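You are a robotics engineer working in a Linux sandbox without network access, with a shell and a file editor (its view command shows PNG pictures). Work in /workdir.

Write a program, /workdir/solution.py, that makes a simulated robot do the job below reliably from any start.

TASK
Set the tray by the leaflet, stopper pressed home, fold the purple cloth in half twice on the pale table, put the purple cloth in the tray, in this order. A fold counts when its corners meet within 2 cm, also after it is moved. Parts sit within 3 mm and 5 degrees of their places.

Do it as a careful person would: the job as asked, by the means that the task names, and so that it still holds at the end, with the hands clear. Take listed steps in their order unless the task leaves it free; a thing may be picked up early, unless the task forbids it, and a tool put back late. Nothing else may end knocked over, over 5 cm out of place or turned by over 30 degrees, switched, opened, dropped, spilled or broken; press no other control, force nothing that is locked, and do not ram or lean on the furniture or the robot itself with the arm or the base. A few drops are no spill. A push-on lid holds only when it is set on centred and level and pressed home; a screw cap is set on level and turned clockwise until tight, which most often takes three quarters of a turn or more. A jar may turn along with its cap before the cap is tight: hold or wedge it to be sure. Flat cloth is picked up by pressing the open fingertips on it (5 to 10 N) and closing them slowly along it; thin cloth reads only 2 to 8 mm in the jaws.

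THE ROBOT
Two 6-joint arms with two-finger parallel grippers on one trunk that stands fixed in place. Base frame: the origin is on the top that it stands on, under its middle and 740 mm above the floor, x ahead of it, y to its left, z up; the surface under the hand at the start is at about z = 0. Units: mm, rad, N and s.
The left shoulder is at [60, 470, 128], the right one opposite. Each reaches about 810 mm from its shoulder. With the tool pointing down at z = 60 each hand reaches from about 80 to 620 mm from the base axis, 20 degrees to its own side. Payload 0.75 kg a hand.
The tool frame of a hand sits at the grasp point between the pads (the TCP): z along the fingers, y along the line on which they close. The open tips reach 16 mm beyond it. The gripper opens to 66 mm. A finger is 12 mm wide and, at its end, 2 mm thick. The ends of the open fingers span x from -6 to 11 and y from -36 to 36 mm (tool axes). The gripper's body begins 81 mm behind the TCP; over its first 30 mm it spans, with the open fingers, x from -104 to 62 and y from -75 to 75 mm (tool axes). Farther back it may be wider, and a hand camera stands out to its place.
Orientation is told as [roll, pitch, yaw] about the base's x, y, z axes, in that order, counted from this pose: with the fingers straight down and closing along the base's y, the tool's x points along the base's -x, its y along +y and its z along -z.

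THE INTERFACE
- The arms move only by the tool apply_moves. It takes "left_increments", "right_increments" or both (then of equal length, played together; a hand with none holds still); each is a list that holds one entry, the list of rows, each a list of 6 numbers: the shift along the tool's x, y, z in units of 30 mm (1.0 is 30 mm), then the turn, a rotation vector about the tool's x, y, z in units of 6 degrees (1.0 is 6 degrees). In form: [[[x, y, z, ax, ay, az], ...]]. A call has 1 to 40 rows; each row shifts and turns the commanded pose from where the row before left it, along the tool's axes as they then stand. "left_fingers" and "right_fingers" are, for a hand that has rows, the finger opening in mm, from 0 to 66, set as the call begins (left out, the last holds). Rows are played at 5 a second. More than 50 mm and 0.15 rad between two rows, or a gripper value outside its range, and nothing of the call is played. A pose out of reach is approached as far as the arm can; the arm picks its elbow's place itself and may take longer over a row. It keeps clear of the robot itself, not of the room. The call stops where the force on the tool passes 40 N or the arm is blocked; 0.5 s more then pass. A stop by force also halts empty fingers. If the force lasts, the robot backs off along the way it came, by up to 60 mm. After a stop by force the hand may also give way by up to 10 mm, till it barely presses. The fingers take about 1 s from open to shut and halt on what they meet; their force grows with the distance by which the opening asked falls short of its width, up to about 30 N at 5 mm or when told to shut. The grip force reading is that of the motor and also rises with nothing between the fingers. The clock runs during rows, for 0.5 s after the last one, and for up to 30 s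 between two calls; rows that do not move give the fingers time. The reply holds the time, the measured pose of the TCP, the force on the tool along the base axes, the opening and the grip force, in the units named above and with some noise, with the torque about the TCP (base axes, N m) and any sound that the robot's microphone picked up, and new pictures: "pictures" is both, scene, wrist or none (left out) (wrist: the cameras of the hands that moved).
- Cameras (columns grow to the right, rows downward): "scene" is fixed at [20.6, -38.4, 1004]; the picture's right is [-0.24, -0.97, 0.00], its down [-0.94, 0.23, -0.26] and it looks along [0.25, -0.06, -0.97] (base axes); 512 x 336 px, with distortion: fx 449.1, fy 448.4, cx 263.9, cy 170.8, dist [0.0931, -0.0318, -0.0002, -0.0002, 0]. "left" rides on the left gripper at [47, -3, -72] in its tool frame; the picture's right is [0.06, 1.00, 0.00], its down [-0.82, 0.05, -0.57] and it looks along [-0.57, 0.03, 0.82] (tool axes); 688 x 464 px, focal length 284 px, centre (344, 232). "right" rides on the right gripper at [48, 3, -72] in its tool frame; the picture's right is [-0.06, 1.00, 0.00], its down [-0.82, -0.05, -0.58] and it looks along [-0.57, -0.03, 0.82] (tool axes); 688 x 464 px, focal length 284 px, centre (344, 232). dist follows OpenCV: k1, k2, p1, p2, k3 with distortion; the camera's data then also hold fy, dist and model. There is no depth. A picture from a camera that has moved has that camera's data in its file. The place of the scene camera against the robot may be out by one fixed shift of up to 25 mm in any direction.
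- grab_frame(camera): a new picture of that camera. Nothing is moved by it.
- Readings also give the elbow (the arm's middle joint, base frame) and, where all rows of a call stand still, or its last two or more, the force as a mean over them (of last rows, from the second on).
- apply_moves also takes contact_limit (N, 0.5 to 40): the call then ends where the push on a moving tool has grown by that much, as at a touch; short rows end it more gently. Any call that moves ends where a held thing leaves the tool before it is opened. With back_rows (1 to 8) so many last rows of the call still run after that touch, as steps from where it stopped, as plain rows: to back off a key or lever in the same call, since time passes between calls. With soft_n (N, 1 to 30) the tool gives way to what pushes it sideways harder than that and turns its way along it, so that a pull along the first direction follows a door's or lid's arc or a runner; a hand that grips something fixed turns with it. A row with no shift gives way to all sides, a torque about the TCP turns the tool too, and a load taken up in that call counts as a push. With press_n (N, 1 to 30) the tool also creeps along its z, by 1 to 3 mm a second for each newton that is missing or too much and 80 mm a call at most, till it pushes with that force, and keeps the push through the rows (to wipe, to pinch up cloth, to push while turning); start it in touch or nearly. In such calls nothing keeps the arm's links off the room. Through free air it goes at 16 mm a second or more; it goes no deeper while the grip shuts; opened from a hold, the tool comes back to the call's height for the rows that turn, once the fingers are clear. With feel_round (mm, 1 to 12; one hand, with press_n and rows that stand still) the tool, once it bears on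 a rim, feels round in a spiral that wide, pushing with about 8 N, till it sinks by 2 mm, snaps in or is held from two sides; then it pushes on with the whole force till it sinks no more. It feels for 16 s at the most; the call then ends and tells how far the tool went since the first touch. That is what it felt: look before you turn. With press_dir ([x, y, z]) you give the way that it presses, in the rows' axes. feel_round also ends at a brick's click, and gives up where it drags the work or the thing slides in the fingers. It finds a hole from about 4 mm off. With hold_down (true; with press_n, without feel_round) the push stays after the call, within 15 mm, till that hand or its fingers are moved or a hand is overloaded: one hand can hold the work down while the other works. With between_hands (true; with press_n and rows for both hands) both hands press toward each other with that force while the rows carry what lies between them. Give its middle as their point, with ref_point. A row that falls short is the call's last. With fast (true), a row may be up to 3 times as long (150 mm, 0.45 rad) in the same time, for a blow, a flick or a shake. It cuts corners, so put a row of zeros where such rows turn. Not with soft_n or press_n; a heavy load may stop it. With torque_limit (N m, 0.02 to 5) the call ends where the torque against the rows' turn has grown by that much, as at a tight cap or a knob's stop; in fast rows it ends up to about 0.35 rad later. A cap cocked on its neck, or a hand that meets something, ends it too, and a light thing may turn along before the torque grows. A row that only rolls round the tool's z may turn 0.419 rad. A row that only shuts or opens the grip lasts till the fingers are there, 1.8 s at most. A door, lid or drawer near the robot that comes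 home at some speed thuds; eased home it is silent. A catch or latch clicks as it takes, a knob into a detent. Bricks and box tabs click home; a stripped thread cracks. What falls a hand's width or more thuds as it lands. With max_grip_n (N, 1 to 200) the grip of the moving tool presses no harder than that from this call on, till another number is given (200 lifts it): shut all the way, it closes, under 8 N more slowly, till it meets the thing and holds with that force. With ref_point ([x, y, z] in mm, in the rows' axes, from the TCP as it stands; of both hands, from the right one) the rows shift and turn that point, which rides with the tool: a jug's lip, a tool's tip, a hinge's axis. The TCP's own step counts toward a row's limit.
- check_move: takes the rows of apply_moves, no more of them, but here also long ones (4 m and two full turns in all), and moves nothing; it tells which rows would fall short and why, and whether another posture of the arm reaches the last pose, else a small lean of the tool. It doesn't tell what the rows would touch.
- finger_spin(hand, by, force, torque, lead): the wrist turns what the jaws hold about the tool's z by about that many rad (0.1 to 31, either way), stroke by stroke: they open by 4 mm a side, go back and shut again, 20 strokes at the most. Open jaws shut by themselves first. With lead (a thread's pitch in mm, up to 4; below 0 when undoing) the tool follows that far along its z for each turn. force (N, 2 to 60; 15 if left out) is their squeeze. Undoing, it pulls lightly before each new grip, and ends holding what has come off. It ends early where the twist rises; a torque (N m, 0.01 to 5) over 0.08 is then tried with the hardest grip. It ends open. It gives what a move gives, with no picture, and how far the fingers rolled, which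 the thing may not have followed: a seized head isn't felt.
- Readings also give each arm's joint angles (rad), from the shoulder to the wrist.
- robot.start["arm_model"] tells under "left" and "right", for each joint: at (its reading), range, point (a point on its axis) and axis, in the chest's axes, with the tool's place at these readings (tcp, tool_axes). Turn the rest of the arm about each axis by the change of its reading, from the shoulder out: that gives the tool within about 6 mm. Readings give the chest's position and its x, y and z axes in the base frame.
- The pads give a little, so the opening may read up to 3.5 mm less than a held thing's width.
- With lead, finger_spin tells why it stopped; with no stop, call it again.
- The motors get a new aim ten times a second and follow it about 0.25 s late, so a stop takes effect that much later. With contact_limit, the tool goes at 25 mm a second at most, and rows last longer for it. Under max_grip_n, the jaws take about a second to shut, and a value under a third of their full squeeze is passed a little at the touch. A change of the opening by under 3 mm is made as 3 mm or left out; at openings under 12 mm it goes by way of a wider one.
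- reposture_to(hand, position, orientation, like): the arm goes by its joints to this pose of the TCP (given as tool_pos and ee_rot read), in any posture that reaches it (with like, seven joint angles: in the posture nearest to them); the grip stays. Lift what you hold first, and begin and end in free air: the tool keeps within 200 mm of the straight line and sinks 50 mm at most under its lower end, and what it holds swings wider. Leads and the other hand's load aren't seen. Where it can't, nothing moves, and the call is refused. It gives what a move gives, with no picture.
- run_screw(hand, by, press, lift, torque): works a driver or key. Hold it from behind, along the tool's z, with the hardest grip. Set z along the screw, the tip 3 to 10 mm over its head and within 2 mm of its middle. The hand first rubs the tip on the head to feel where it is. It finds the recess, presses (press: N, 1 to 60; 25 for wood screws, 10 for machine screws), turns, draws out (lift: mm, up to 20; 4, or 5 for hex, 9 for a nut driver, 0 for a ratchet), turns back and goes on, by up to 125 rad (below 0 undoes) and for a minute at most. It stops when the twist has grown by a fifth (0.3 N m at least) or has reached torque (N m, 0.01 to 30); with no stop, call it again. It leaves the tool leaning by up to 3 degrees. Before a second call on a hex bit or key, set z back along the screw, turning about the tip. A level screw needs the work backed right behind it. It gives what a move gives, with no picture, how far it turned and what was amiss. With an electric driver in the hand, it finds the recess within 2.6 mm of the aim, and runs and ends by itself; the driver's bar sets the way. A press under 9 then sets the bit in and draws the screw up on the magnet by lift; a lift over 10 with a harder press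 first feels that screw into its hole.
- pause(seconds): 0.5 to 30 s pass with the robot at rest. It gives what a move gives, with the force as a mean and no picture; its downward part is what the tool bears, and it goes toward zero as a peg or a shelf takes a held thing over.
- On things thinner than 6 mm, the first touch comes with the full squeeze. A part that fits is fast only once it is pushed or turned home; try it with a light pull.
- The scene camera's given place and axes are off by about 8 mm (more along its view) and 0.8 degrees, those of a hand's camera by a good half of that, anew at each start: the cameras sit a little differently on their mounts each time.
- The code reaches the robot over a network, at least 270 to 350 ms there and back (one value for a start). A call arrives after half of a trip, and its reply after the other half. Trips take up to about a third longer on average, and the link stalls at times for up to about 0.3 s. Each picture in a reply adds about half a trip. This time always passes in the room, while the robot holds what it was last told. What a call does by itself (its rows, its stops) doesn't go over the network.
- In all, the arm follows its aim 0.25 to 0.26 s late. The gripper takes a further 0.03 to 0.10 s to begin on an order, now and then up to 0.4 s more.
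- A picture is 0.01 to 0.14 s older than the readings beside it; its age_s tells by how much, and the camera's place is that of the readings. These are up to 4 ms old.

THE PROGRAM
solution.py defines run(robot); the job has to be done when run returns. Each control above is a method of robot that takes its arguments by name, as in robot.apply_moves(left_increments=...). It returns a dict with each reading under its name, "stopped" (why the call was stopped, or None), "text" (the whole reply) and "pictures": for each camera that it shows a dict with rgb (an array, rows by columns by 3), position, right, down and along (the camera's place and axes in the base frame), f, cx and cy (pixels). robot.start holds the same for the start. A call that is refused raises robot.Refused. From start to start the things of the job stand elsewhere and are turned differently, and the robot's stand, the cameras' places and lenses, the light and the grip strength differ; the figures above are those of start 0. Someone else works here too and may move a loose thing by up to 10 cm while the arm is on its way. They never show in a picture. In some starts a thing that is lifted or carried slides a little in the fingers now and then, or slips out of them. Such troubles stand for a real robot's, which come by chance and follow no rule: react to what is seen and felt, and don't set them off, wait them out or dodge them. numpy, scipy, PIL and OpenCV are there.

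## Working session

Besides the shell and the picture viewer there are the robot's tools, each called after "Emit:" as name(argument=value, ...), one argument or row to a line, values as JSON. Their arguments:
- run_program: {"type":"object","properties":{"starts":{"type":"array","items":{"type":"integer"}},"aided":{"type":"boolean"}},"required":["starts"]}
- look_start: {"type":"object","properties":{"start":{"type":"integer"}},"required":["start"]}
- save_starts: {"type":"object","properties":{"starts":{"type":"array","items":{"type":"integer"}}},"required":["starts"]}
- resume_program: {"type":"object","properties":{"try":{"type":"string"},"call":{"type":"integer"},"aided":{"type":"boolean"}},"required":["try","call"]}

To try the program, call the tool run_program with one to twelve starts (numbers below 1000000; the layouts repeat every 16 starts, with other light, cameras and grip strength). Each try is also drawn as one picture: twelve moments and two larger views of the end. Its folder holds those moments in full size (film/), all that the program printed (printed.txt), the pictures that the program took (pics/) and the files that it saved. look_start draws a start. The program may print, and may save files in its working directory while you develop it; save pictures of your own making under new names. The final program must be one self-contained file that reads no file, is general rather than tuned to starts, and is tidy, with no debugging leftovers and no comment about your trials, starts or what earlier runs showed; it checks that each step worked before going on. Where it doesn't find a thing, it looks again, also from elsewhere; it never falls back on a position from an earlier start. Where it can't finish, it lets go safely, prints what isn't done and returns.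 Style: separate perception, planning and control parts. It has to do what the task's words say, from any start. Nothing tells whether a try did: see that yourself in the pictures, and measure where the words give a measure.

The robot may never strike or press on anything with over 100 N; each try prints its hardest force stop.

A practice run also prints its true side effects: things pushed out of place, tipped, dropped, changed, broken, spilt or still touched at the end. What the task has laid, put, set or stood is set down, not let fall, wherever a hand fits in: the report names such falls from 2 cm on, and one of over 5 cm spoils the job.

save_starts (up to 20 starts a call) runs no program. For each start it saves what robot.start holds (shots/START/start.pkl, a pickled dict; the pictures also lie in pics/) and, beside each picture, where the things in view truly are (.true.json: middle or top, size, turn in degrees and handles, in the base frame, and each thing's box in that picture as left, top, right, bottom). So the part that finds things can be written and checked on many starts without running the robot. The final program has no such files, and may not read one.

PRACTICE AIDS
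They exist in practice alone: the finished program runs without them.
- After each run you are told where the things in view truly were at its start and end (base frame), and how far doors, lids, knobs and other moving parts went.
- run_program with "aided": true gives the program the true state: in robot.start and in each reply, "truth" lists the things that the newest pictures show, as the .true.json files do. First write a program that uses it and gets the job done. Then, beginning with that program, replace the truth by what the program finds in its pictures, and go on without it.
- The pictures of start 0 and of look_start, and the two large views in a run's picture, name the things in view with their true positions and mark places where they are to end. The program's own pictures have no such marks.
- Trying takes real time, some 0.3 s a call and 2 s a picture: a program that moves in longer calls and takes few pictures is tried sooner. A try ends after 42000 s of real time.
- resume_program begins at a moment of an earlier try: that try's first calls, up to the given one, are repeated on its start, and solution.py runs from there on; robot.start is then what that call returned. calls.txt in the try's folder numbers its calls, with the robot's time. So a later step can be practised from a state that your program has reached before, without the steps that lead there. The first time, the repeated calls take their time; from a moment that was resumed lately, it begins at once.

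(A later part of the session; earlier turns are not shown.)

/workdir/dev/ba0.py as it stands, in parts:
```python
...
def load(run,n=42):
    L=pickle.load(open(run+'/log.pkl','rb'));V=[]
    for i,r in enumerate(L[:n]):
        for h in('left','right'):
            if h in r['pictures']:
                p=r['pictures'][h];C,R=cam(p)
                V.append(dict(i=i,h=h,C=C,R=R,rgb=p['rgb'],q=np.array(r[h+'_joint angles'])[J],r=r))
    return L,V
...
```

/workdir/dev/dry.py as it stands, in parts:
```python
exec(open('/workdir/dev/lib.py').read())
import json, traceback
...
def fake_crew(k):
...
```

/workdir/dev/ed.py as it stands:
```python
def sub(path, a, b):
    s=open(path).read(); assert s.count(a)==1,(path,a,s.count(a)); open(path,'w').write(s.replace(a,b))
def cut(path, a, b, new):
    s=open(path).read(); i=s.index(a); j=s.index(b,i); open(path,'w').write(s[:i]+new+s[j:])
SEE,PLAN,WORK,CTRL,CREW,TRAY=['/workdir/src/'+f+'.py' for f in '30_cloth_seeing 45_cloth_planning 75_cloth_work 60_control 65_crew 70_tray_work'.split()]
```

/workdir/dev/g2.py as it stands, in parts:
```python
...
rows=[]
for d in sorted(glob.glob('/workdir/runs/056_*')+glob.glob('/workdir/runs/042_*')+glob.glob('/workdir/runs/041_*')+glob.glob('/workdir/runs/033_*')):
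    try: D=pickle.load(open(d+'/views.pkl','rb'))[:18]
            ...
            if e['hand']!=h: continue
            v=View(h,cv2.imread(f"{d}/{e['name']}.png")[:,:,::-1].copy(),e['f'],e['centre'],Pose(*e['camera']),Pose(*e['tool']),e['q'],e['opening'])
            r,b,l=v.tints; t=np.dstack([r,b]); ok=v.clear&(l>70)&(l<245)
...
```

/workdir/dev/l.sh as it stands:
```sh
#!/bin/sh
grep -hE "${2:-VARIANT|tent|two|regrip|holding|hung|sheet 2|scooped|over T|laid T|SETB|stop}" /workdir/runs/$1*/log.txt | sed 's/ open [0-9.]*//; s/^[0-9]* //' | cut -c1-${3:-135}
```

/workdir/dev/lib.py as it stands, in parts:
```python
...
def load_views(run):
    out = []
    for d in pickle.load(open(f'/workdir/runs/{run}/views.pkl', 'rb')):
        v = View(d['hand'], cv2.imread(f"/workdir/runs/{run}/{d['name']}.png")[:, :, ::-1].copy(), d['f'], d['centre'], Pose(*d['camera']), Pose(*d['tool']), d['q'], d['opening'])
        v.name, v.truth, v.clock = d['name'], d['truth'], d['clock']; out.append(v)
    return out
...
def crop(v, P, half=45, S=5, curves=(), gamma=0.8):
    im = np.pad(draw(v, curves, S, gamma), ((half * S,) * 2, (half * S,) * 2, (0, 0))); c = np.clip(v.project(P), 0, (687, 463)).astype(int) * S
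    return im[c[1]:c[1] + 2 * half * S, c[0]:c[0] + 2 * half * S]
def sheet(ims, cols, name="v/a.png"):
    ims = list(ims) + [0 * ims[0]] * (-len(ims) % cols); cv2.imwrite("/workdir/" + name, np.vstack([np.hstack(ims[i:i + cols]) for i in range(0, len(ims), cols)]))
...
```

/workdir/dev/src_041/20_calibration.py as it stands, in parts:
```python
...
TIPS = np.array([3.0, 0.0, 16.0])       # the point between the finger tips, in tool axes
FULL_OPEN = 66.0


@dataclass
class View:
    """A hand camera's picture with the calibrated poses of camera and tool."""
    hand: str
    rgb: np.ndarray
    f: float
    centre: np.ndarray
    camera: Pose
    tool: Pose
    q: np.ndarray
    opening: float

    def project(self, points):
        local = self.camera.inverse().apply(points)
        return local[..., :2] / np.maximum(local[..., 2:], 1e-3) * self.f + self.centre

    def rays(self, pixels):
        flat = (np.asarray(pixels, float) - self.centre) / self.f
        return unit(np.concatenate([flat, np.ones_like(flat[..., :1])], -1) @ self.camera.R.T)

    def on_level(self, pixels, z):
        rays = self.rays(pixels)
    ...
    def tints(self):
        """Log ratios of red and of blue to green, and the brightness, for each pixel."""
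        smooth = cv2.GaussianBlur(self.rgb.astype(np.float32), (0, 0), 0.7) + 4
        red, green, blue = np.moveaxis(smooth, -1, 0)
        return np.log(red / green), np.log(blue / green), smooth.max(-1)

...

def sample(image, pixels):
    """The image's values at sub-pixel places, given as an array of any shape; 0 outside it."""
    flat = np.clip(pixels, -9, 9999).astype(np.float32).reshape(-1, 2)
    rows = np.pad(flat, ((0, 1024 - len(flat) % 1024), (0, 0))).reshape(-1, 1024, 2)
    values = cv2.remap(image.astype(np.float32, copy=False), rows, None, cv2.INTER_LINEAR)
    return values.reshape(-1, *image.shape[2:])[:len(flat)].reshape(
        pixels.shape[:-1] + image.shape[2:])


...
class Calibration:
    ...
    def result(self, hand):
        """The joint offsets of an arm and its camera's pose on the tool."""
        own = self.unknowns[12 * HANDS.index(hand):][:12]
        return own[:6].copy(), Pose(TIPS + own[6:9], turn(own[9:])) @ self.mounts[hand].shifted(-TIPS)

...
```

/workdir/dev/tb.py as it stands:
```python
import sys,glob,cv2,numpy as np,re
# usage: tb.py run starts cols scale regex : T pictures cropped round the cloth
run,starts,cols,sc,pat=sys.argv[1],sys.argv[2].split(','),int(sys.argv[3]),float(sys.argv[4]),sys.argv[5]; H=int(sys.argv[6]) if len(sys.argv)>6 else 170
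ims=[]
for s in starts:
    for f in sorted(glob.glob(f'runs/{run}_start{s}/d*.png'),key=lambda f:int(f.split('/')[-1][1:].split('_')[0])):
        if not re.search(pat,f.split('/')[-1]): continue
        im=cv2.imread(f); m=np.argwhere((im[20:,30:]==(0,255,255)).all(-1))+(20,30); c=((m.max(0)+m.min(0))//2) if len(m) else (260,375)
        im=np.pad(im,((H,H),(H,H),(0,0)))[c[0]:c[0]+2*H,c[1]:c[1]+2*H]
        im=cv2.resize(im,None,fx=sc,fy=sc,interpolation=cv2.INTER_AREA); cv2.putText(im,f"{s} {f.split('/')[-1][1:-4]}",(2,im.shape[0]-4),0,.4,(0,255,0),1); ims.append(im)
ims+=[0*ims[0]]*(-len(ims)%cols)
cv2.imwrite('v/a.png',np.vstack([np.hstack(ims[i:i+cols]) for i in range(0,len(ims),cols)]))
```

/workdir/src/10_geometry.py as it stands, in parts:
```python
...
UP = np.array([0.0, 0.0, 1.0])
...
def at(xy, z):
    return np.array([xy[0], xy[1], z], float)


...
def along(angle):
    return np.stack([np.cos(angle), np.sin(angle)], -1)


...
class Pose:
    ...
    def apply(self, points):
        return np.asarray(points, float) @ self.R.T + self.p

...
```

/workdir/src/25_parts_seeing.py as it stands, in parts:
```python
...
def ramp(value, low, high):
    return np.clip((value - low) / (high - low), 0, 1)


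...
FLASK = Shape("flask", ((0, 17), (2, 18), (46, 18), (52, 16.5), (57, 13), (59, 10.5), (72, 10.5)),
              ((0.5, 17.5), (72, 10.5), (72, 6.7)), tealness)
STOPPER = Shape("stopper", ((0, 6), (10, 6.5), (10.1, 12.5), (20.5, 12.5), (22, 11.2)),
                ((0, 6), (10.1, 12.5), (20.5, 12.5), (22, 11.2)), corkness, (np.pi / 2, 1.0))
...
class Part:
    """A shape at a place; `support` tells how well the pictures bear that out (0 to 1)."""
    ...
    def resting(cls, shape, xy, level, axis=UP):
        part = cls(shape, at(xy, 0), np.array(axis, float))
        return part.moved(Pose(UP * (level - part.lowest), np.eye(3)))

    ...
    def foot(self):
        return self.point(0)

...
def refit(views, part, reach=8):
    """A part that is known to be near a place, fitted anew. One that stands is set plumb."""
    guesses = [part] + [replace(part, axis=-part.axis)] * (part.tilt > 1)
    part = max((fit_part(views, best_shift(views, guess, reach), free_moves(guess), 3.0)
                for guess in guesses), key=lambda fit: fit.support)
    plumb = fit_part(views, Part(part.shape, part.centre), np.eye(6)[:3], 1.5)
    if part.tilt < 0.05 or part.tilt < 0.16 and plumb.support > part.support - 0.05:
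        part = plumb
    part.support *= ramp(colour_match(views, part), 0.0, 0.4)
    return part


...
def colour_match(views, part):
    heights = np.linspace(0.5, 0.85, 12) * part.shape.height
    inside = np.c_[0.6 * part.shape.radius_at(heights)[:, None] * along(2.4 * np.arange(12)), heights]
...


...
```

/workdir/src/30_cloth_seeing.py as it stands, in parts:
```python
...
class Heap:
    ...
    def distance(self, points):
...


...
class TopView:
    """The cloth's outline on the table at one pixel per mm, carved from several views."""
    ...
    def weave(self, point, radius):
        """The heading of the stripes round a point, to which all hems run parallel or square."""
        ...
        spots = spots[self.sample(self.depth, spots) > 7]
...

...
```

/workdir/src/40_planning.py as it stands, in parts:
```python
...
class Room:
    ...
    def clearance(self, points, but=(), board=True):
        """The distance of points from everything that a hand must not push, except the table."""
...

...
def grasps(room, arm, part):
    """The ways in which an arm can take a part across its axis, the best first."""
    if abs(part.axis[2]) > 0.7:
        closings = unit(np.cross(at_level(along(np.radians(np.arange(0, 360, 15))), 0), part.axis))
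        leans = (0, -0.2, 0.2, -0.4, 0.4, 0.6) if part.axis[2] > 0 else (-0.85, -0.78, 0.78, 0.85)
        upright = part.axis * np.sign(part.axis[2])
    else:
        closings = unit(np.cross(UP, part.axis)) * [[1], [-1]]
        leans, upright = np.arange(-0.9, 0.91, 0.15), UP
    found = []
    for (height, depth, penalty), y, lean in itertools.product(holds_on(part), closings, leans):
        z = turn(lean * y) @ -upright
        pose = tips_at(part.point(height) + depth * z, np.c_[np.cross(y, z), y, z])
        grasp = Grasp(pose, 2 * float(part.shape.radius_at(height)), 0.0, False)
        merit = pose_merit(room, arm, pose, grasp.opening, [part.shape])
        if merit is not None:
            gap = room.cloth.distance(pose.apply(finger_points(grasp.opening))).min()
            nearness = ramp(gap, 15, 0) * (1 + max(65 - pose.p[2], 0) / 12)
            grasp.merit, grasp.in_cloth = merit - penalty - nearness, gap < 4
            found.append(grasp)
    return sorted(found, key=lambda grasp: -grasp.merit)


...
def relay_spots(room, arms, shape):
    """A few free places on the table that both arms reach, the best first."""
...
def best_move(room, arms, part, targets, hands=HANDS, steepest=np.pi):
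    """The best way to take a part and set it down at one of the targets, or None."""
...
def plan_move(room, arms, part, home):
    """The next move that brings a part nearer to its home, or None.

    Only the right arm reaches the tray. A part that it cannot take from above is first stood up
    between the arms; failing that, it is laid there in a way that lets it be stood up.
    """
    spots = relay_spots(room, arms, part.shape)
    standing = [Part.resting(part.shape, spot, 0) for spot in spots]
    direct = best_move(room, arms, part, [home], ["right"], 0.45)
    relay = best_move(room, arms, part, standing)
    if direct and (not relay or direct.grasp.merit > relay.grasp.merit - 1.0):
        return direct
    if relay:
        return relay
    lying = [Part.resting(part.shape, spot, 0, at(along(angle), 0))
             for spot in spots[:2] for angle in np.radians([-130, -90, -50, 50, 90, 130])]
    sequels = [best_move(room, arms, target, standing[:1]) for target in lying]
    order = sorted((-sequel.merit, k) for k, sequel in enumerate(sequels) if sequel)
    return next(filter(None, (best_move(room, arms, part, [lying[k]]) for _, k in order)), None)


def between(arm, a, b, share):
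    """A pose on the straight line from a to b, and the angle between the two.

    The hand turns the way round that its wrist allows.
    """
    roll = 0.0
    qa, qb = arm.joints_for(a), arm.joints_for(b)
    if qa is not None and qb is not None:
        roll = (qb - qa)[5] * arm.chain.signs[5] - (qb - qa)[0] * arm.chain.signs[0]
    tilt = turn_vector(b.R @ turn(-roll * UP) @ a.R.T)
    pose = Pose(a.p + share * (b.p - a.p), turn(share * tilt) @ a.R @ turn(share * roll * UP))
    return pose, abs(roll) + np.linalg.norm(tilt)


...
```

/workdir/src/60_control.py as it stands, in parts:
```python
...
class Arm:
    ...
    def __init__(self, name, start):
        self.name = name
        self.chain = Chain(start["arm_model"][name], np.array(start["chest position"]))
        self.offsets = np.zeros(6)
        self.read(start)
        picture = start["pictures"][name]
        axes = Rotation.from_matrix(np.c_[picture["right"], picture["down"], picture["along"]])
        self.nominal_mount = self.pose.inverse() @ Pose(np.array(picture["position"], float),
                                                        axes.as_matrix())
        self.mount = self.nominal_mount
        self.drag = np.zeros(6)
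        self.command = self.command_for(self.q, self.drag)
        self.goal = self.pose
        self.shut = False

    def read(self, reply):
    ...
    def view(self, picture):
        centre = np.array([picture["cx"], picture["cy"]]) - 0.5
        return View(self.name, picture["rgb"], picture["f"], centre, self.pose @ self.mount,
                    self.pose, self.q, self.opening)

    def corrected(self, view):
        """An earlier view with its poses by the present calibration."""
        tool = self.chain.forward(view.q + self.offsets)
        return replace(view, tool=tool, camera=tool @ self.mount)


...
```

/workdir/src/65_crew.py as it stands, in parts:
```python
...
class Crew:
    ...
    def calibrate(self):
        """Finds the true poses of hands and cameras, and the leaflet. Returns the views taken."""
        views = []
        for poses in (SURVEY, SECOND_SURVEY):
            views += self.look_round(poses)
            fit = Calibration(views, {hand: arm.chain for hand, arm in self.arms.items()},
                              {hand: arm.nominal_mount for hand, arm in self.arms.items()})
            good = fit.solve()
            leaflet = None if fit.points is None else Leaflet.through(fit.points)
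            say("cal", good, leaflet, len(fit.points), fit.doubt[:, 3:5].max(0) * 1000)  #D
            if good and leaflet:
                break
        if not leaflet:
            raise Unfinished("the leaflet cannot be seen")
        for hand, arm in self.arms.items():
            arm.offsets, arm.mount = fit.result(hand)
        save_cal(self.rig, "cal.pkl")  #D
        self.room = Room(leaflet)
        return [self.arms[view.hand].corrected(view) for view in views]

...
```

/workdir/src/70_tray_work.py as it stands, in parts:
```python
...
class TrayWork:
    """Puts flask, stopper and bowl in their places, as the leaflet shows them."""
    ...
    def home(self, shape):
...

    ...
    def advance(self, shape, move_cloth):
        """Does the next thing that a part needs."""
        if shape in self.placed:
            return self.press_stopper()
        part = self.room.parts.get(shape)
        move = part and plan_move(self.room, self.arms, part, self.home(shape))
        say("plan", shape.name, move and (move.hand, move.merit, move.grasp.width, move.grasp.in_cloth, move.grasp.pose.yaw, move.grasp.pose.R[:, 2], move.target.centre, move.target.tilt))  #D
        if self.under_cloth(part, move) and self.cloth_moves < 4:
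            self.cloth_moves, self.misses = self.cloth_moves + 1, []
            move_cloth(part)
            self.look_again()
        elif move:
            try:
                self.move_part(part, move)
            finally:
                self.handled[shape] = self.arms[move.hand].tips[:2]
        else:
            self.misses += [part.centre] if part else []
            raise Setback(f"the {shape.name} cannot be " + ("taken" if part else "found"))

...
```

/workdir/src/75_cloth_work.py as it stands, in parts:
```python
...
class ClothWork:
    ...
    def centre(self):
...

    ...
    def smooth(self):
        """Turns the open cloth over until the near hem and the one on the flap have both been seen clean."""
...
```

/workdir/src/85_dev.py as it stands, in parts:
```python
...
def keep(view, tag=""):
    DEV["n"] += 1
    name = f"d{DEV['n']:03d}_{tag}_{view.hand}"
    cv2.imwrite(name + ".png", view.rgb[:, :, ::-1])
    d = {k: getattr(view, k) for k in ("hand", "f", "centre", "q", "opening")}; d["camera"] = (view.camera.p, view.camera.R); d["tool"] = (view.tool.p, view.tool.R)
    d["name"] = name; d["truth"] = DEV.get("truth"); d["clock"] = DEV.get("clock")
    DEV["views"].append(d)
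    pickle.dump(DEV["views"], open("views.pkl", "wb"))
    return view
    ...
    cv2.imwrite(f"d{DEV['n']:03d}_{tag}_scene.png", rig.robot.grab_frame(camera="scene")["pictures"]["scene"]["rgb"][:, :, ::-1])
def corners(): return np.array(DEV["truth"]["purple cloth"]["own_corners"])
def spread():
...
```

```bash
cd /workdir && cat > /tmp/e.py <<'E'
exec(open('/workdir/dev/ed.py').read())
CAL='/workdir/src/20_calibration.py'; PL='/workdir/src/40_planning.py'
sub(CAL, '''    opening: float

    def project''', '''    opening: float
    cast: tuple = (0.0, 0.0)

    def project''')
sub(CAL, "return np.log(red / green), np.log(blue / green), smooth.max(-1)", "return np.log(red / green) - self.cast[0], np.log(blue / green) - self.cast[1], smooth.max(-1)")
sub(CAL, "FULL_OPEN = 66.0\n", "FULL_OPEN = 66.0\nWOOD = (0.16, -0.23)                    # the tints of the pale table\n")
sub(CAL, '''def sample(image, pixels):''', '''def colour_cast(views):
    """By how much a camera's tints are off. The commonest ones in its views are those of the table."""
    tints = np.concatenate([np.dstack(view.tints)[view.clear][::7] + (*view.cast, 0) for view in views])
    counts, reds, blues = np.histogram2d(*tints[(70 < tints[:, 2]) & (tints[:, 2] < 245), :2].T,
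                                         bins=100, range=((-0.4, 0.6), (-0.8, 0.2)))
    red, blue = np.unravel_index(np.argmax(ndimage.gaussian_filter(counts, 2)), counts.shape)
    return float(reds[red] - WOOD[0]), float(blues[blue] - WOOD[1])


def sample(image, pixels):''')
sub(CTRL, "        self.offsets = np.zeros(6)\n", "        self.offsets = np.zeros(6)\n        self.cast = (0.0, 0.0)\n")
sub(CTRL, "self.pose, self.q, self.opening)", "self.pose, self.q, self.opening, self.cast)")
sub(CTRL, '"""An earlier view with its poses by the present calibration."""', '"""An earlier view with its poses and colours by the present calibration."""')
sub(CTRL, "camera=tool @ self.mount)", "camera=tool @ self.mount, cast=self.cast)")
sub(CREW, "            arm.offsets, arm.mount = fit.result(hand)\n", "            arm.offsets, arm.mount = fit.result(hand)\n            arm.cast = colour_cast([view for view in views if view.hand == hand])\n")
sub('/workdir/src/85_dev.py', '"q", "opening")}', '"q", "opening", "cast")}')
sub('/workdir/dev/lib.py', "d['q'], d['opening'])", "d['q'], d['opening'], d.get('cast', (0., 0.)))")
sub(PL, "else (-0.85, -0.78, 0.78, 0.85)", "else (0, -0.85, -0.78, 0.78, 0.85)")
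cut(PL, "    lying = [Part.resting(part.shape, spot, 0, at(along(angle), 0))", "def between(", '''    lying = [Part.resting(part.shape, spot, 0, at(along(angle), 0))
             for spot in spots for angle in np.radians([-130, -90, -50, 50, 90, 130])]
    sequels = [best_move(room, arms, target, standing[:1]) for target in lying]
    order = sorted((-sequel.merit, k) for k, sequel in enumerate(sequels) if sequel)

    def laying(source):
        return next(filter(None, (best_move(room, arms, source, [lying[k]]) for _, k in order)), None)

    shifted = (Part.resting(part.shape, spot, 0, part.axis) for spot in spots)
    return laying(part) or best_move(room, arms, part, list(filter(laying, shifted)))


''')
sub(PL, "    between the arms; failing that, it is laid there in a way that lets it be stood up.\n", "    between the arms; failing that, it is laid there in a way that lets it be stood up; failing\n    that, it is only shifted to where there is room to lay it.\n")
sub(TRAY, "            self.misses += [part.centre] if part else []\n", "            self.misses += [part.centre] if part and part.support < 0.5 else []\n")
E
python3 /tmp/e.py; cat > dev/g3.py <<'E'
import sys; __name__ = "x"
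exec(open('/workdir/dev/dry.py').read())
rng=np.random.default_rng(0)
for k in eval(sys.argv[1]):
    crew,T=fake_crew(k); room=crew.room; w=TrayWork.__new__(TrayWork); w.room=room; room.parts[FLASK]=w.home(FLASK)
    s0=relay_spots(room,crew.arms,STOPPER); out=[]
    for n in range(3):
        while True:
            xy=s0[0]+rng.uniform(50,100)*along(rng.uniform(0,6.28)); P=at(xy,8)[None]
            if room.clearance(P,[STOPPER])[0]>18 and room.cloth.distance(P)[0]>12 and xy[0]>70: break
        part=Part.resting(STOPPER,xy,0,-UP); tr=[]; t0=time.time()
        for step in range(5):
            room.parts[STOPPER]=part; m=plan_move(room,crew.arms,part,w.home(STOPPER))
            if not m: tr.append("NONE"); break
            part=m.target; tr.append(f"{m.hand[0]}{np.degrees(part.tilt):.0f}({m.merit:.1f})")
            if part.centre[2]>50: break
        out.append(f"{xy.round()} {' '.join(tr)} {time.time()-t0:.0f}s")
    print(k,[tuple(map(int,s)) for s in s0],' | '.join(out),flush=True)
E
timeout 560 python3 dev/g3.py "range(0,16,2)" q
```

```text
0 [(150, 40), (150, -40), (190, 0)] [140. 121.] r90(-4.3) l0(-3.5) r0(-0.6) 16s | [202.  45.] r90(-4.3) l0(-3.5) r0(-0.6) 17s | [227.  -7.] r90(-4.3) l0(-3.5) r0(-0.6) 17s
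2 [(150, -40), (130, 40), (190, -80)] [ 139. -120.] r90(-4.2) r0(-3.4) r0(-0.6) 16s | [221. -71.] r90(-4.2) r0(-3.4) r0(-0.6) 15s | [241. -38.] r90(-4.3) r0(-3.4) r0(-0.6) 15s
4 [(130, -60), (130, 0), (130, -120)] [169.  17.] r90(-9.2) r0(-3.4) r0(-0.6) 12s | [ 73. -30.] r90(-4.3) r0(-3.4) r0(-0.6) 12s | [167. -24.] r90(-4.3) r0(-3.4) r0(-0.6) 12s
6 [(150, -40), (130, 40), (190, -80)] [ 100. -107.] r90(-4.2) r0(-3.4) r0(-0.6) 15s | [90. 14.] r90(-4.2) r0(-3.4) r0(-0.6) 15s | [249. -52.] r90(-4.3) r0(-3.4) r0(-0.6) 15s
8 [(150, 40), (150, -40), (190, 0)] [101. -28.] r90(-4.3) l0(-3.5) r0(-0.6) 16s | [85. 94.] r90(-4.3) l0(-3.5) r0(-0.6) 16s | [140. -16.] r90(-4.3) l0(-3.5) r0(-0.6) 17s
10 [(150, 40), (150, -40), (190, 0)] [122. 111.] r90(-4.3) l0(-3.5) r0(-0.5) 16s | [207.  -8.] r90(-4.3) l0(-3.5) r0(-0.5) 16s | [ 89. 115.] r90(-4.3) l0(-3.5) r0(-0.5) 16s
12 [(150, -40), (150, 20), (210, 20)] [116.  31.] l90(-4.2) r0(-3.5) r0(-0.6) 16s | [108.  28.] l90(-4.2) r0(-3.5) r0(-0.6) 15s | [204. -84.] l90(-4.3) r0(-3.5) r0(-0.6) 16s
14 [(130, 40), (130, -40), (130, -100)] [86. -3.] r90(-4.3) l0(-3.5) r0(-0.6) 11s | [157.  -7.] r90(-4.4) l0(-3.5) r0(-0.6) 11s | [136. 129.] r90(-4.3) l0(-3.5) r0(-0.6) 11s
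```

```bash
cd /workdir && awk '$1>=120 && $1<=260' runs/056_start41/log.txt | sed 's/ t=[0-9]*//' | cut -c1-170 | grep -v "found flask\|found bowl\|held"| head -40;  awk '$1>=60 && $1<=135' runs/056_start36/log.txt | sed 's/ t=[0-9]*//' | cut -c1-130 | grep -v "found flask\|found bowl"; awk '$1>=9 && $1<=36' runs/056_start45/log.txt | sed 's/ t=[0-9]*//' | cut -c1-130
```

```text
122 check stopper [153 52 -10.3] tilt 11 sup 0.05 | err [36 -30 -21.3] 180 [-216 478 -88]
132 found stopper [111 76 11.2] tilt 176 sup 0.60 | err [-5.8 -6.5 0.2] 180
132 plan stopper (right -4.11 25 False -4.19 [-0.4 0.6 -0.7] [150 -40 12.3] 1.57)
137 seen right stopper [111 78 7.4] tilt 175 sup 0.62 | err [-6.0 -3.8 -3.6] 180 last 0.627
146 gripped [0.3 0.9 0.2] 23 31.2
154 lowered [0.1 0.1 0.0] [0.8 1.3 3.4] 23
160   [stop] None (right hand out of reach, approached as far as the arm can: row 17 (row 17: the arm would meet the robot's body; short by 14.0 mm and 0.0 rad))
160 SETBACK a move was cut short: out of reach
172 found stopper [141 -34 10.0] tilt 91 sup 0.58 | err [-7.9 -4.2 -2.0] 90
172 plan stopper (left -3.71 25 False 0.967 [-0.4 -0.6 -0.7] [150 40 11.0] 0)
176 seen left stopper [139 -34 10.7] tilt 91 sup 0.57 | err [-9.5 -4.1 -1.3] 90 last 0.571
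185 gripped [0.3 -2.5 2.2] 23 31.2
190 lowered [-2.6 0.0 -0.0] [-1.3 1.4 6.6] 23
196 check stopper [147 40 11.0] tilt 0 sup 0.55 | err [-8.6 -4.3 0.0] 0 [-221 465 -70]
196 plan stopper (right -0.558 25 False 1.31 [0.0 0.0 -1.0] [369 -425 81] 0)
200 seen right stopper [150 41 8.3] tilt 0 sup 0.57 | err [-6.4 -3.2 -2.7] 0 last 0.588
208 gripped [-0.4 -0.9 -2.0] 23 31.4
212 seat flask [369 -426 42] tilt 0 sup 0.79 | err [-9.9 -2.9 -1.5] 0 [0.2 -1.0 -1.5]
221 lowered [0.4 0.0 -0.3] [-0.4 0.6 9.2] 23
227 check stopper [370 -426 81] tilt 0 sup 0.74 | err [-9.4 -2.6 -2.3] 0 [0.5 0.3 1.2]
232   [snd] heard: snap
232 pressed [2.1 0.9 -1.4] [-4.0 -1.5 28.4] -0.305 True
236 check stopper [370 -426 79] tilt 0 sup 0.74 | err [-9.1 -2.7 -2.2] 0 [0.7 0.2 -0.7]
236 plan bowl (left -0.011 57.5 False -0.785 [-0.0 0.0 -1.0] [150 40 21.0] 0)
240 seen left bowl [360 191 17.6] tilt 0 sup 0.75 | err [-6.9 -4.7 -3.4] 0 last 0.743
249 gripped [-1.5 -1.1 -2.5] 54.4 31
256 lowered [-0.0 0.3 -1.1] [-1.2 7.3 9.5] 54.1
65 check stopper [130 -40 10.2] tilt 0 sup 0.59 | err [5.8 -0.2 -0.8] 0 [-233 456 -70]
65 plan stopper (right -0.735 25 False -4.19 [0.0 0.0 -1.0] [363 -496 81] 0)
68 seen right stopper [128 -39 10.8] tilt 12 sup 0.53 | err [3.9 1.2 -0.2] 0 last 0.533
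68 plan stopper (right -1.06 25 False -3.93 [-0.0 -0.0 -1.0] [363 -496 81] 0)
70 seen right stopper [127 -40 11.9] tilt 13 sup 0.52 | err [3.3 0.4 0.9] 0 last 0.512
75 gripped [-0.0 0.0 -1.3] 23.4 27.9
76 held [0.9 0.3 0.4] [-0.4 0.0 -0.1] 0.444
79 seat flask [363 -496 44] tilt 0 sup 0.75 | err [3.5 -1.6 -0.3] 0 [-0.4 0.1 0.0]
80 held [2.0 0.3 -5.1] [16.0 0.0 5.6] 0.544
81 held [2.9 0.5 -2.3] [-6.3 0.0 -2.9] 0.618
82 held [-2.5 -0.5 2.4] [3.2 0.0 1.3] 0.61
90 lowered [0.6 0.5 -2.0] [1.1 0.8 3.7] 20.1
96 check stopper [366 -494 85] tilt 23 sup 0.70 | err [3.9 -1.0 -0.0] 23 [3.4 1.6 4.3]
96 plan stopper (right -0.922 25 False 0.262 [0.0 -0.0 -1.0] [363 -496 81] 0)
99 seen right stopper [366 -494 86] tilt 24 sup 0.76 | err [3.7 -1.2 1.1] 23 last 0.742
104 gripped [-0.2 0.3 -0.2] 23.8 27.6
105 held [0.8 0.1 -0.1] [-0.9 0.0 0.4] 0.612
108 seat flask [363 -496 45] tilt 0 sup 0.78 | err [3.8 -1.6 1.2] 0 [0.3 0.0 1.5]
109 held [-0.4 -0.2 0.7] [0.2 0.0 -0.1] 0.595
112 lowered [2.3 -0.1 1.6] [-2.2 0.1 10.4] 23.8
118 check stopper [364 -496 84] tilt 0 sup 0.69 | err [3.8 -1.5 1.0] 0 [1.0 0.1 1.8]
126   [snd] heard: snap
126 pressed [3.7 -1.0 -1.2] [-1.9 -0.6 29.0] 0.561 True
130 check stopper [363 -496 83] tilt 0 sup 0.72 | err [4.1 -1.6 2.4] 0 [0.3 0.1 1.2]
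130 plan bowl (right -2.14 57.5 False -1.83 [0.3 0.4 -0.9] [265 -508 29.0] 0)
133 seen right bowl [132 195 23.9] tilt 12 sup 0.59 | err [4.7 -1.1 -2.1] 15 last 0.607
9 cal True Leaflet(foot=np.float64(528.0), slant=np.float64(0.010000000000000231)) 359 [0.8 2.3]
9 found flask [391 -104 35] tilt 1 sup 0.79 | err [2.2 -3.9 -0.6] 0
9 found stopper [361 242 20.0] tilt 3 sup 0.70 | err [6.7 -3.2 -1.0] 0
9 found bowl [421 50 20.3] tilt 1 sup 0.70 | err [4.0 -3.9 -0.7] 0
9 plan flask (right -0.675 36 False -4.19 [-0.0 0.0 -1.0] [401 -486 44] 0)
13 seen right flask [391 -103 35] tilt 0 sup 0.70 | err [1.6 -3.5 -1.5] 0 last 0.674
20 gripped [-0.7 -1.0 -0.7] 33.8 32.6
21 held [0.3 -0.2 -0.6] [1.2 0.0 0.0] 0.595
22   [stop] stopped in row 5 (right hand): the held thing left the tool; the commanded pose is now the measured one ()
22 SETBACK a move was cut short: stopped in row 5 (right hand): the held thing left the tool; the commanded pose is now the measur
33 found flask [391 -107 36] tilt 1 sup 0.79 | err [1.7 -4.1 -0.4] 0
33 found stopper [361 242 19.6] tilt 2 sup 0.70 | err [6.7 -3.3 -1.4] 0
33 found bowl [421 50 20.3] tilt 0 sup 0.70 | err [3.7 -3.7 -0.7] 0
33 plan flask (right -0.658 36 False -4.45 [-0.0 0.0 -1.0] [400 -487 44] 0)
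```

```bash
cd /workdir && cat > /tmp/e.py <<'E'
exec(open('/workdir/dev/ed.py').read())
PS='/workdir/src/25_parts_seeing.py'
sub(PS, '''    if part.tilt < 0.05 or part.tilt < 0.16 and plumb.support > part.support - 0.05:
        part = plumb
    part.support *= ramp(colour_match(views, part), 0.0, 0.4)
    return part
''', '''    doubtful = 0.35 if part.shape is STOPPER and part.foot[2] < 5 else 0.16
    if part.tilt < 0.05 or part.tilt < doubtful and plumb.support > part.support - 0.05:
        part = plumb
    part.support *= ramp(colour_match(views, part), 0.0, 0.4)
    return replace(part, centre=part.centre - min(part.lowest, 0) * UP)
''')
E
python3 /tmp/e.py; for s in 36 41 39 45; do echo == $s; dev/l.sh 056_start$s 'sheet 1|tent|hung|laid 2|sheet 2|scooped|pinch \(.*\) 50' 125 | grep -v "hung [01]"; done
```

```text
== 36
t=673 pinch (left) 50 (([0.3 -0.6 7.2] -3.2)) 3.9 (0) (0)
t=978 sheet 1 [272 -82] [8.0 0.5] 5.43 0.917 [3.7 4.2 2.5 1.1] [3.2 2.1 2.6 2.0] TRUE pairs 3 4 max 298
t=1011 pinch (right) 50 (([1.0 1.5 3.8] 10.7)) 7.9 (2.6) (2.6)
t=1016 tent 2.6 56.1 cloth (128 -63 2) (400 -22 2) (404 -22 1) (127 -64 1) top 58
t=1018 tent 2.6 30 cloth (129 -64 2) (393 -22 2) (400 -22 1) (127 -64 1) top 62
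t=1021 tent 2.6 13.5 cloth (132 -65 2) (383 -19 2) (391 -20 1) (131 -65 1) top 69
t=1023 tent 2.6 9.2 cloth (136 -66 2) (378 -19 2) (386 -20 1) (135 -66 1) top 75
t=1034 hung 2 [125 8.3 159] cloth (103 20 27) (142 39 42) (157 -27 1) (148 -47 1) top 174
t=1039 laid 2 [313 7.5 8.5] cloth (178 11 1) (190 34 1) (195 -32 2) (152 -35 1) top 31
t=1055 sheet 2 [246 -43] [20.5 3.5] 1.28 0.517 [4.7 29.6 20.0 7.0] [8.1 19.6 16.6 2.6] TRUE pairs 26 43 max 78
t=1330 sheet 1 [269 -83] [9.0 2.0] 5.57 0.971 [4.0 2.8 2.1 2.3] [2.0 1.7 1.4 1.9] TRUE pairs 1 4 max 297
t=1363 pinch (right) 50 (([2.1 3.6 3.8] 11.6)) 7.9 (2.6) (2.6)
t=1368 tent 2.6 56.1 cloth (399 -21 1) (119 -58 1) (117 -57 1) (398 -22 2) top 57
t=1370 tent 2.6 28.1 cloth (399 -22 1) (130 -51 1) (129 -49 1) (398 -22 2) top 62
t=1372 tent 2.6 16.2 cloth (394 -23 1) (134 -48 1) (137 -42 1) (389 -21 2) top 67
t=1375 tent 2.6 3.6 cloth (389 -24 1) (141 -44 1) (144 -38 1) (378 -19 4) top 71
t=1385 hung 2 [125 6.8 158] cloth (126 10 1) (110 29 29) (114 39 37) (148 30 33) top 169
t=1390 laid 2 [313 3.7 13.1] cloth (155 4 7) (182 34 2) (188 40 1) (187 33 1) top 27
t=1406 sheet 2 [244 -43] [14.0 5.5] -1 0.619 [8.2 22.2 14.9 5.6] [5.3 10.9 2.4 4.9] TRUE pairs 6 7 max 49
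== 41
t=1012 sheet 1 [270 56] [6.0 3.5] -3.85 0.964 [2.7 1.9 2.7 2.3] [2.2 1.6 1.7 2.6] TRUE pairs 2 4 max 300
t=1048 pinch (left) 50 (([1.4 -3.4 1.9] 6.9)) 8.1 (3.5) (3.5)
t=1053 tent 3.5 56 cloth (419 5 2) (136 27 1) (134 30 1) (417 6 1) top 60
t=1056 tent 3.5 29.8 cloth (419 10 2) (143 22 1) (141 25 1) (417 11 1) top 64
t=1058 tent 3.5 15.7 cloth (419 17 2) (149 17 1) (147 20 1) (417 17 1) top 70
t=1061 tent 3.5 3.2 cloth (417 20 2) (158 11 1) (156 14 1) (415 20 1) top 72
t=1071 hung 2 [124 82 154] cloth (156 -43 13) (118 -66 42) (132 -65 34) (143 -35 4) top 174
t=1077 laid 2 [314 83 7.5] cloth (177 -36 1) (201 -61 1) (194 -58 1) (170 -27 1) top 22
t=1092 sheet 2 [248 19.0] [6.5 17.0] -5.14 0.738 [5.5 3.3 16.3 14.7] [1.7 2.9 9.5 6.4] TRUE pairs 8 11 max 45
== 39
t=1500 sheet 1 [275 52] [7.5 -3.0] -0.859 0.929 [1.7 2.1 6.3 4.6] [2.2 2.4 2.4 2.3] TRUE pairs 8 15 max 295
t=1533 pinch (left) 50 (([1.6 -2.0 2.1] 9.8)) 8.1 (3.8) (3.1)
t=1539 tent 3.1 55.7 cloth (138 12 9) (146 20 10) (413 -3 7) (406 -5 12) top 57
t=1542 tent 3.1 30.5 cloth (139 11 8) (147 19 9) (411 -2 7) (405 -4 11) top 62
t=1544 tent 3.1 16.3 cloth (139 11 9) (147 20 9) (410 1 7) (403 -2 11) top 68
t=1546 tent 3.1 2.4 cloth (145 9 8) (153 18 9) (405 1 7) (398 -2 11) top 72
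t=1557 hung 2 [125 86 155] cloth (106 -49 28) (106 -37 24) (142 -45 19) (151 -47 29) top 170
t=1562 laid 2 [314 85 11.8] cloth (176 -44 10) (177 -34 14) (172 -48 1) (181 -49 1) top 22
t=1578 sheet 2 [252 24.9] [6.0 2.5] -2.99 0.955 [4.1 3.7 3.7 5.1] [2.0 3.2 2.3 2.1] TRUE pairs 10 11 max 20
t=1622 scooped 2.4 TRUE pairs 9 10 max 19 cloth (188 -53 9) (188 -43 13) (184 -57 1) (193 -57 1) top 34
t=1655 sheet 2 [285 -287] [2.0 3.5] 11.9 0.955 [2.6 2.2 2.1 1.8] [2.4 2.2 2.6 2.1] TRUE pairs 6 7 max 18
== 45
t=491 pinch (left) 50 (([1.5 0.8 1.1] 10.9)) 4.2 (0) (0)
t=778 sheet 1 [275 18.4] [4.5 -2.5] -0.573 0.85 [-1.1 2.1 4.4 3.9] [2.3 3.8 3.5 1.8] TRUE pairs 2 7 max 297
t=808 pinch (left) 50 (([-0.2 -1.7 3.4] 9.6)) 7.8 (3) (3)
t=813 tent 3 56 cloth (140 -16 4) (140 -12 1) (411 -24 1) (408 -26 1) top 59
t=815 tent 3 30.2 cloth (147 -22 4) (147 -18 1) (403 -27 1) (400 -29 1) top 65
t=818 tent 3 16.2 cloth (149 -22 4) (148 -18 1) (401 -27 1) (398 -28 1) top 70
t=820 tent 3 3 cloth (158 -26 4) (158 -22 1) (390 -31 1) (388 -31 2) top 75
t=831 hung 2 [125 57 157] cloth (104 -75 31) (117 -71 24) (133 -78 26) (141 -79 32) top 175
t=836 laid 2 [313 54 11.2] cloth (186 -78 5) (183 -72 3) (186 -81 1) (193 -82 1) top 28
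t=851 sheet 2 [257 -5.3] [4.5 1.5] 1.86 0.963 [2.6 4.1 3.2 5.7] [1.8 1.8 2.0 2.4] TRUE pairs 4 6 max 14
t=896 scooped 1.8 TRUE pairs 8 9 max 35 cloth (202 -90 5) (170 -76 3) (173 -84 1) (181 -85 1) top 31
t=908 sheet 2 [245 -8.2] [6.5 2.5] 3.57 0.782 [8.8 3.2 3.0 6.5] [3.2 3.1 5.8 6.7] TRUE pairs 8 9 max 35
t=956 scooped 2.5 TRUE pairs 8 8 max 41 cloth (208 -94 2) (171 -77 3) (173 -85 1) (181 -87 1) top 54
t=988 sheet 2 [340 -403] [3.0 3.5] 5 0.641 [1.7 3.3 9.9 2.0] [1.7 11.3 9.4 11.5] TRUE pairs 2 9 max 50
```

```bash
cd /workdir && cat > dev/g4.py <<'E'
exec(open('/workdir/dev/lib.py').read())
# usage: g4.py run:start,... -> tent pictures + first-hand picture + result
ims=[]
for a in sys.argv[1].split(','):
    run=a.replace(':','_start'); vs=load_views(run); fs=sorted(glob.glob(f'/workdir/runs/{run}/d*.png'),key=lambda f:int(f.split('/')[-1][1:].split('_')[0]))
    for v in vs:
        if 'tent' in v.name or '_two' in v.name:
            ims.append(cv2.resize(crop(v,v.tool.apply(TIPS+(-12,0,0)),115,1),(170,170),interpolation=cv2.INTER_AREA))
        if '_two' in v.name:
            n=int(v.name[1:].split('_')[0]); f=[f for f in fs if int(f.split('/')[-1][1:].split('_')[0])>n and 'Tover' in f][0]
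            im=cv2.imread(f); m=np.argwhere((im[20:,30:]==(0,255,255)).all(-1))+(20,30); c=(m.max(0)+m.min(0))//2; H=110
            ims.append(cv2.resize(np.pad(im,((H,H),(H,H),(0,0)))[c[0]:c[0]+2*H,c[1]:c[1]+2*H],(170,170),interpolation=cv2.INTER_AREA))
sheet(ims,6)
E
python3 dev/g4.py 056:36,056:41,056:39,056:45
```

```text
(no output)
```

View /workdir/v/a.png

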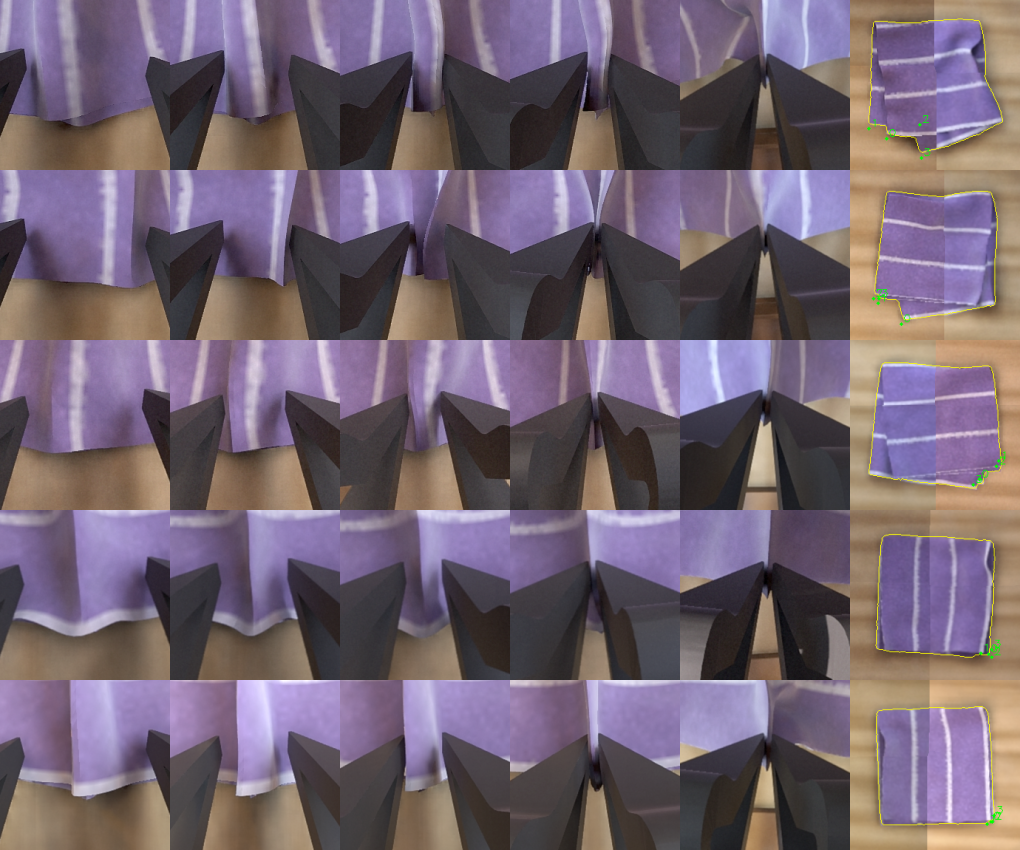

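```bash
cd /workdir && cat > dev/g5.py <<'E'
exec(open('/workdir/dev/lib.py').read())
import re
def say(*a): pass
for d in sorted(glob.glob('/workdir/runs/056_*')+glob.glob('/workdir/runs/042_*')+glob.glob('/workdir/runs/048_*')):
    L=open(d+'/log.txt').read().split('\n'); idx=[i for i,l in enumerate(L) if re.search(r'sheet 1|folded 1',l)]
    if not idx: continue
    D=pickle.load(open(d+'/views.pkl','rb'))
    for i in idx:
        t=float(L[i].split()[1][2:]); es=[e for e in D if 'over' in e['name'] and e['clock']<t+.6][-4:]
        vs=[View(e['hand'],cv2.imread(f"{d}/{e['name']}.png")[:,:,::-1].copy(),e['f'],e['centre'],Pose(*e['camera']),Pose(*e['tool']),e['q'],e['opening']) for e in es]
        top=TopView(vs); w=top.weave(top.spots.mean(0),150)
        nxt=[re.sub(r'.*TRUE','',l) for l in L[i+1:i+45] if 'sheet 2' in l][:1]; c=np.array(es[-1]['truth']['purple cloth']['own_corners'])
        pin=[l.split()[-1] for l in L[i+1:i+12] if ' pinch ' in l]
        print(d[-11:],'stripes %.0f'%abs(np.degrees(w)),'yaw',re.search(r'\] \[.*?\] (\S+)',L[i]).group(1),'top',es[-1]['truth']['purple cloth']['top_z'],re.sub(r'.*TRUE','',L[i])[:12],'far',np.flatnonzero(c[:,0]>270),pin,'->',nxt)
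E
python3 dev/g5.py
```

```text
042_start34 stripes 3 yaw -3.57 top 15.0  pairs 13 40 far [2 3] ['2.9)'] -> [' pairs 2 33 max 66']
042_start35 stripes 3 yaw -2.85 top 13.0  pairs 2 2 m far [2 3] ['2.8)'] -> [' pairs 2 7 max 52']
042_start37 stripes 89 yaw -0.286 top 12.0  pairs 2 5 m far [1 2] ['2.6)'] -> [' pairs 29 32 max 89']
042_start40 stripes 89 yaw -0.573 top 11.0  pairs 4 6 m far [0 3] ['1.8)'] -> [' pairs 28 32 max 92']
042_start43 stripes 1 yaw 1.58 top 16.0  pairs 2 7 m far [2 3] ['2.8)'] -> [' pairs 5 5 max 22']
042_start44 stripes 1 yaw -0.716 top 15.0  pairs 3 8 m far [0 1] ['3.7)'] -> [' pairs 2 4 max 14']
042_start47 stripes 5 yaw 3.42 top 15.0  pairs 18 19 far [2 3] [] -> []
048_start41 stripes 1 yaw -1.43 top 15.0  pairs 20 31 far [2 3] ['(1.9)'] -> []
048_start41 stripes 76 yaw 3.12 top 29.0  pairs 6 136 far [0 3] [] -> []
048_start46 stripes 84 yaw 1 top 30.0  pairs 38 15 far [0 3] ['(2.2)'] -> []
048_start46 stripes 85 yaw 2.58 top 29.0  pairs 36 14 far [0 3] ['(2.2)'] -> []
048_start48 stripes 1 yaw -0.286 top 16.0  pairs 2 4 m far [0 1] ['(3.3)'] -> [' pairs 1 10 max 22']
048_start53 stripes 1 yaw 1.58 top 12.0  pairs 1 2 m far [0 1] ['(2.1)'] -> [' pairs 4 12 max 23']
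048_start53 stripes 2 yaw 2.44 top 19.0  pairs 4 8 m far [2 3] ['(2.4)'] -> [' pairs 7 8 max 54']
056_start36 stripes 84 yaw 5.43 top 11.0  pairs 3 4 m far [1 2] ['(2.6)'] -> [' pairs 26 43 max 78']
056_start36 stripes 84 yaw 5.57 top 11.0  pairs 1 4 m far [0 3] ['(2.6)'] -> [' pairs 6 7 max 49']
056_start39 stripes 0 yaw -0.859 top 13.0  pairs 8 15  far [2 3] ['(3.1)'] -> [' pairs 10 11 max 20']
056_start41 stripes 86 yaw -3.85 top 11.0  pairs 2 4 m far [0 3] ['(3.5)'] -> [' pairs 8 11 max 45']
056_start45 stripes 1 yaw -0.573 top 13.0  pairs 2 7 m far [2 3] ['(3)'] -> [' pairs 4 6 max 14']
```

```bash
cd /workdir; python3 dev/tb.py 056 41,33 8 0.42 'Tline|Tpair' 190; grep -hE " line | hem " runs/056_start41/log.txt | sed 's/ open.*//; s/^[0-9]* t=[0-9]* //' | cut -c1-120 | head -22
```

```text
line right 382 cloth (237 -91 1) (247 -287 75) (231 -143 1) (262 88 4)
hem [-1.4 -1.4 -2.1 -2.1 -2.8 -3.1 -3.9 -4.1 -4.8 -5.4 -5.5] [-3.1]
hem [-1.2 -1.0 -1.4 -1.5 -2.0 -1.2 -1.1 0.5 0.8 0.9 0.9] [-1.8]
line left 300 cloth (224 70 16) (189 247 1) (325 256 10) (214 51 3)
line right 403 cloth (254 -283 64) (304 -38 1) (288 106 1) (222 -106 1)
hem [-3.2 -5.1 -6.6 -8.8 -10.2 -12.1 -13.5 -14.9 -16.8 -18.7 -20.6] [-4.1]
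line left 369 cloth (310 -19 1) (233 135 1) (257 371 17) (289 143 3)
hem [-12.9 -15.1 -16.7 -19.0 -21.7 -24.4 -27.1 -29.8 -32 -35 -38] [1.2]
line right 363 cloth (256 -326 38) (273 -130 1) (310 65 1) (249 -125 8)
hem [-5.8 -7.2 -8.5 -10.6 -12.7 -14.8 -16.2 -17.2 -18.2 -19.7 -21.1] [0.2]
line left 362 cloth (331 -8 9) (250 186 1) (256 374 65) (248 171 10)
hem [-11.2 -13.8 -16.3 -18.9 -21.1 -23.1 -25.6 -28.2 -31 -33 -35] [-0.6]
line right 351 cloth (242 -314 38) (234 -106 1) (305 58 2) (229 -133 1)
hem [-3.7 -5.4 -7.6 -10.5 -12.9 -15.3 -18.2 -20.1 -21.7 -23.7 -25.9] [-1.7]
line left 370 cloth (301 -17 11) (249 156 1) (259 377 45) (240 170 3)
hem [-8.8 -11.4 -14.1 -16.3 -18.6 -20.5 -22.3 -24.3 -26.7 -29.0 -32] [-1.8]
line right 329 cloth (257 -319 57) (239 -103 3) (327 27 2) (232 -100 0)
hem [-1.2 -4.6 -8.4 -10.8 -11.7 -11.9 -11.9 -12.3 -13.5 -14.4 -16.0] [-5.2]
line right 276 cloth (190 -25 6) (249 -212 21) (242 -349 14) (250 -216 9)
line left 339 cloth (241 366 62) (285 134 1) (205 16 5) (286 147 1)
hem [-2.6 -5.2 -8.4 -11.0 -13.6 -16.1 -18.7 -21.3 -24.1 -27.2 -30.0] [-9.6]
line right 348 cloth (181 52 4) (277 -80 1) (255 -302 73) (274 -126 1)
```

View /workdir/v/a.png

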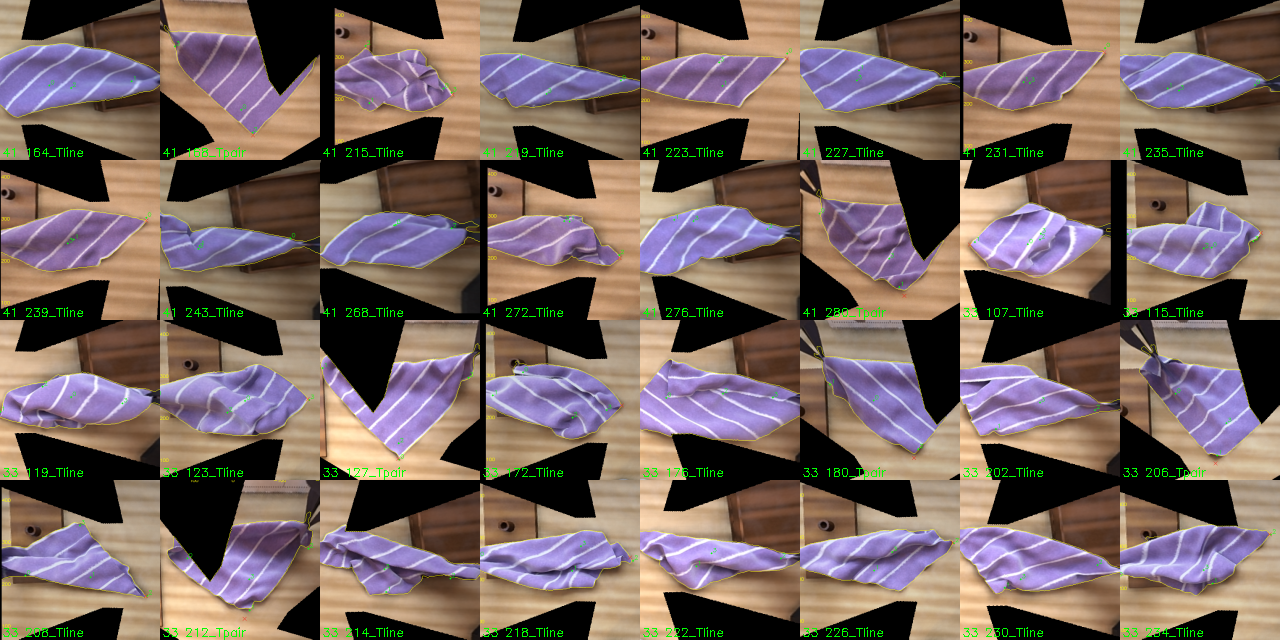

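```bash
cd /workdir && python3 dev/tb.py 056 33,39,45 7 0.52 'Tover' 170; dev/l.sh 056_start33 'hung 0|laid 0' 120
```

```text
t=719 hung 0 [84 130 288] cloth (75 145 248) (87 139 67) (75 -129 37) (69 -143 253) top 295
t=727 laid 0 [389 124 5.9] cloth (353 142 12) (167 138 16) (155 -152 1) (365 -145 2) top 19
t=793 hung 0 [84 133 289] cloth (101 140 56) (63 142 268) (75 -151 260) (100 -136 56) top 303
t=801 laid 0 [389 127 4.9] cloth (214 143 1) (360 139 11) (362 -149 5) (221 -108 1) top 19
t=870 hung 0 [88 130 288] cloth (86 149 233) (83 140 96) (96 -149 95) (87 -130 220) top 301
t=878 laid 0 [388 126 6.4] cloth (336 145 6) (261 138 1) (230 -156 1) (321 -135 2) top 18
t=1062 hung 0 [83 125 282] cloth (106 128 68) (73 124 239) (95 -150 251) (107 -146 83) top 299
t=1070 laid 0 [395 127 6.1] cloth (246 147 3) (357 134 14) (350 -146 2) (220 -135 7) top 19
t=1118 hung 0 [83 129 288] cloth (87 146 234) (94 128 86) (100 -153 99) (84 -134 226) top 301
t=1126 laid 0 [391 125 7.9] cloth (339 142 1) (259 133 1) (225 -154 1) (331 -135 1) top 20
```

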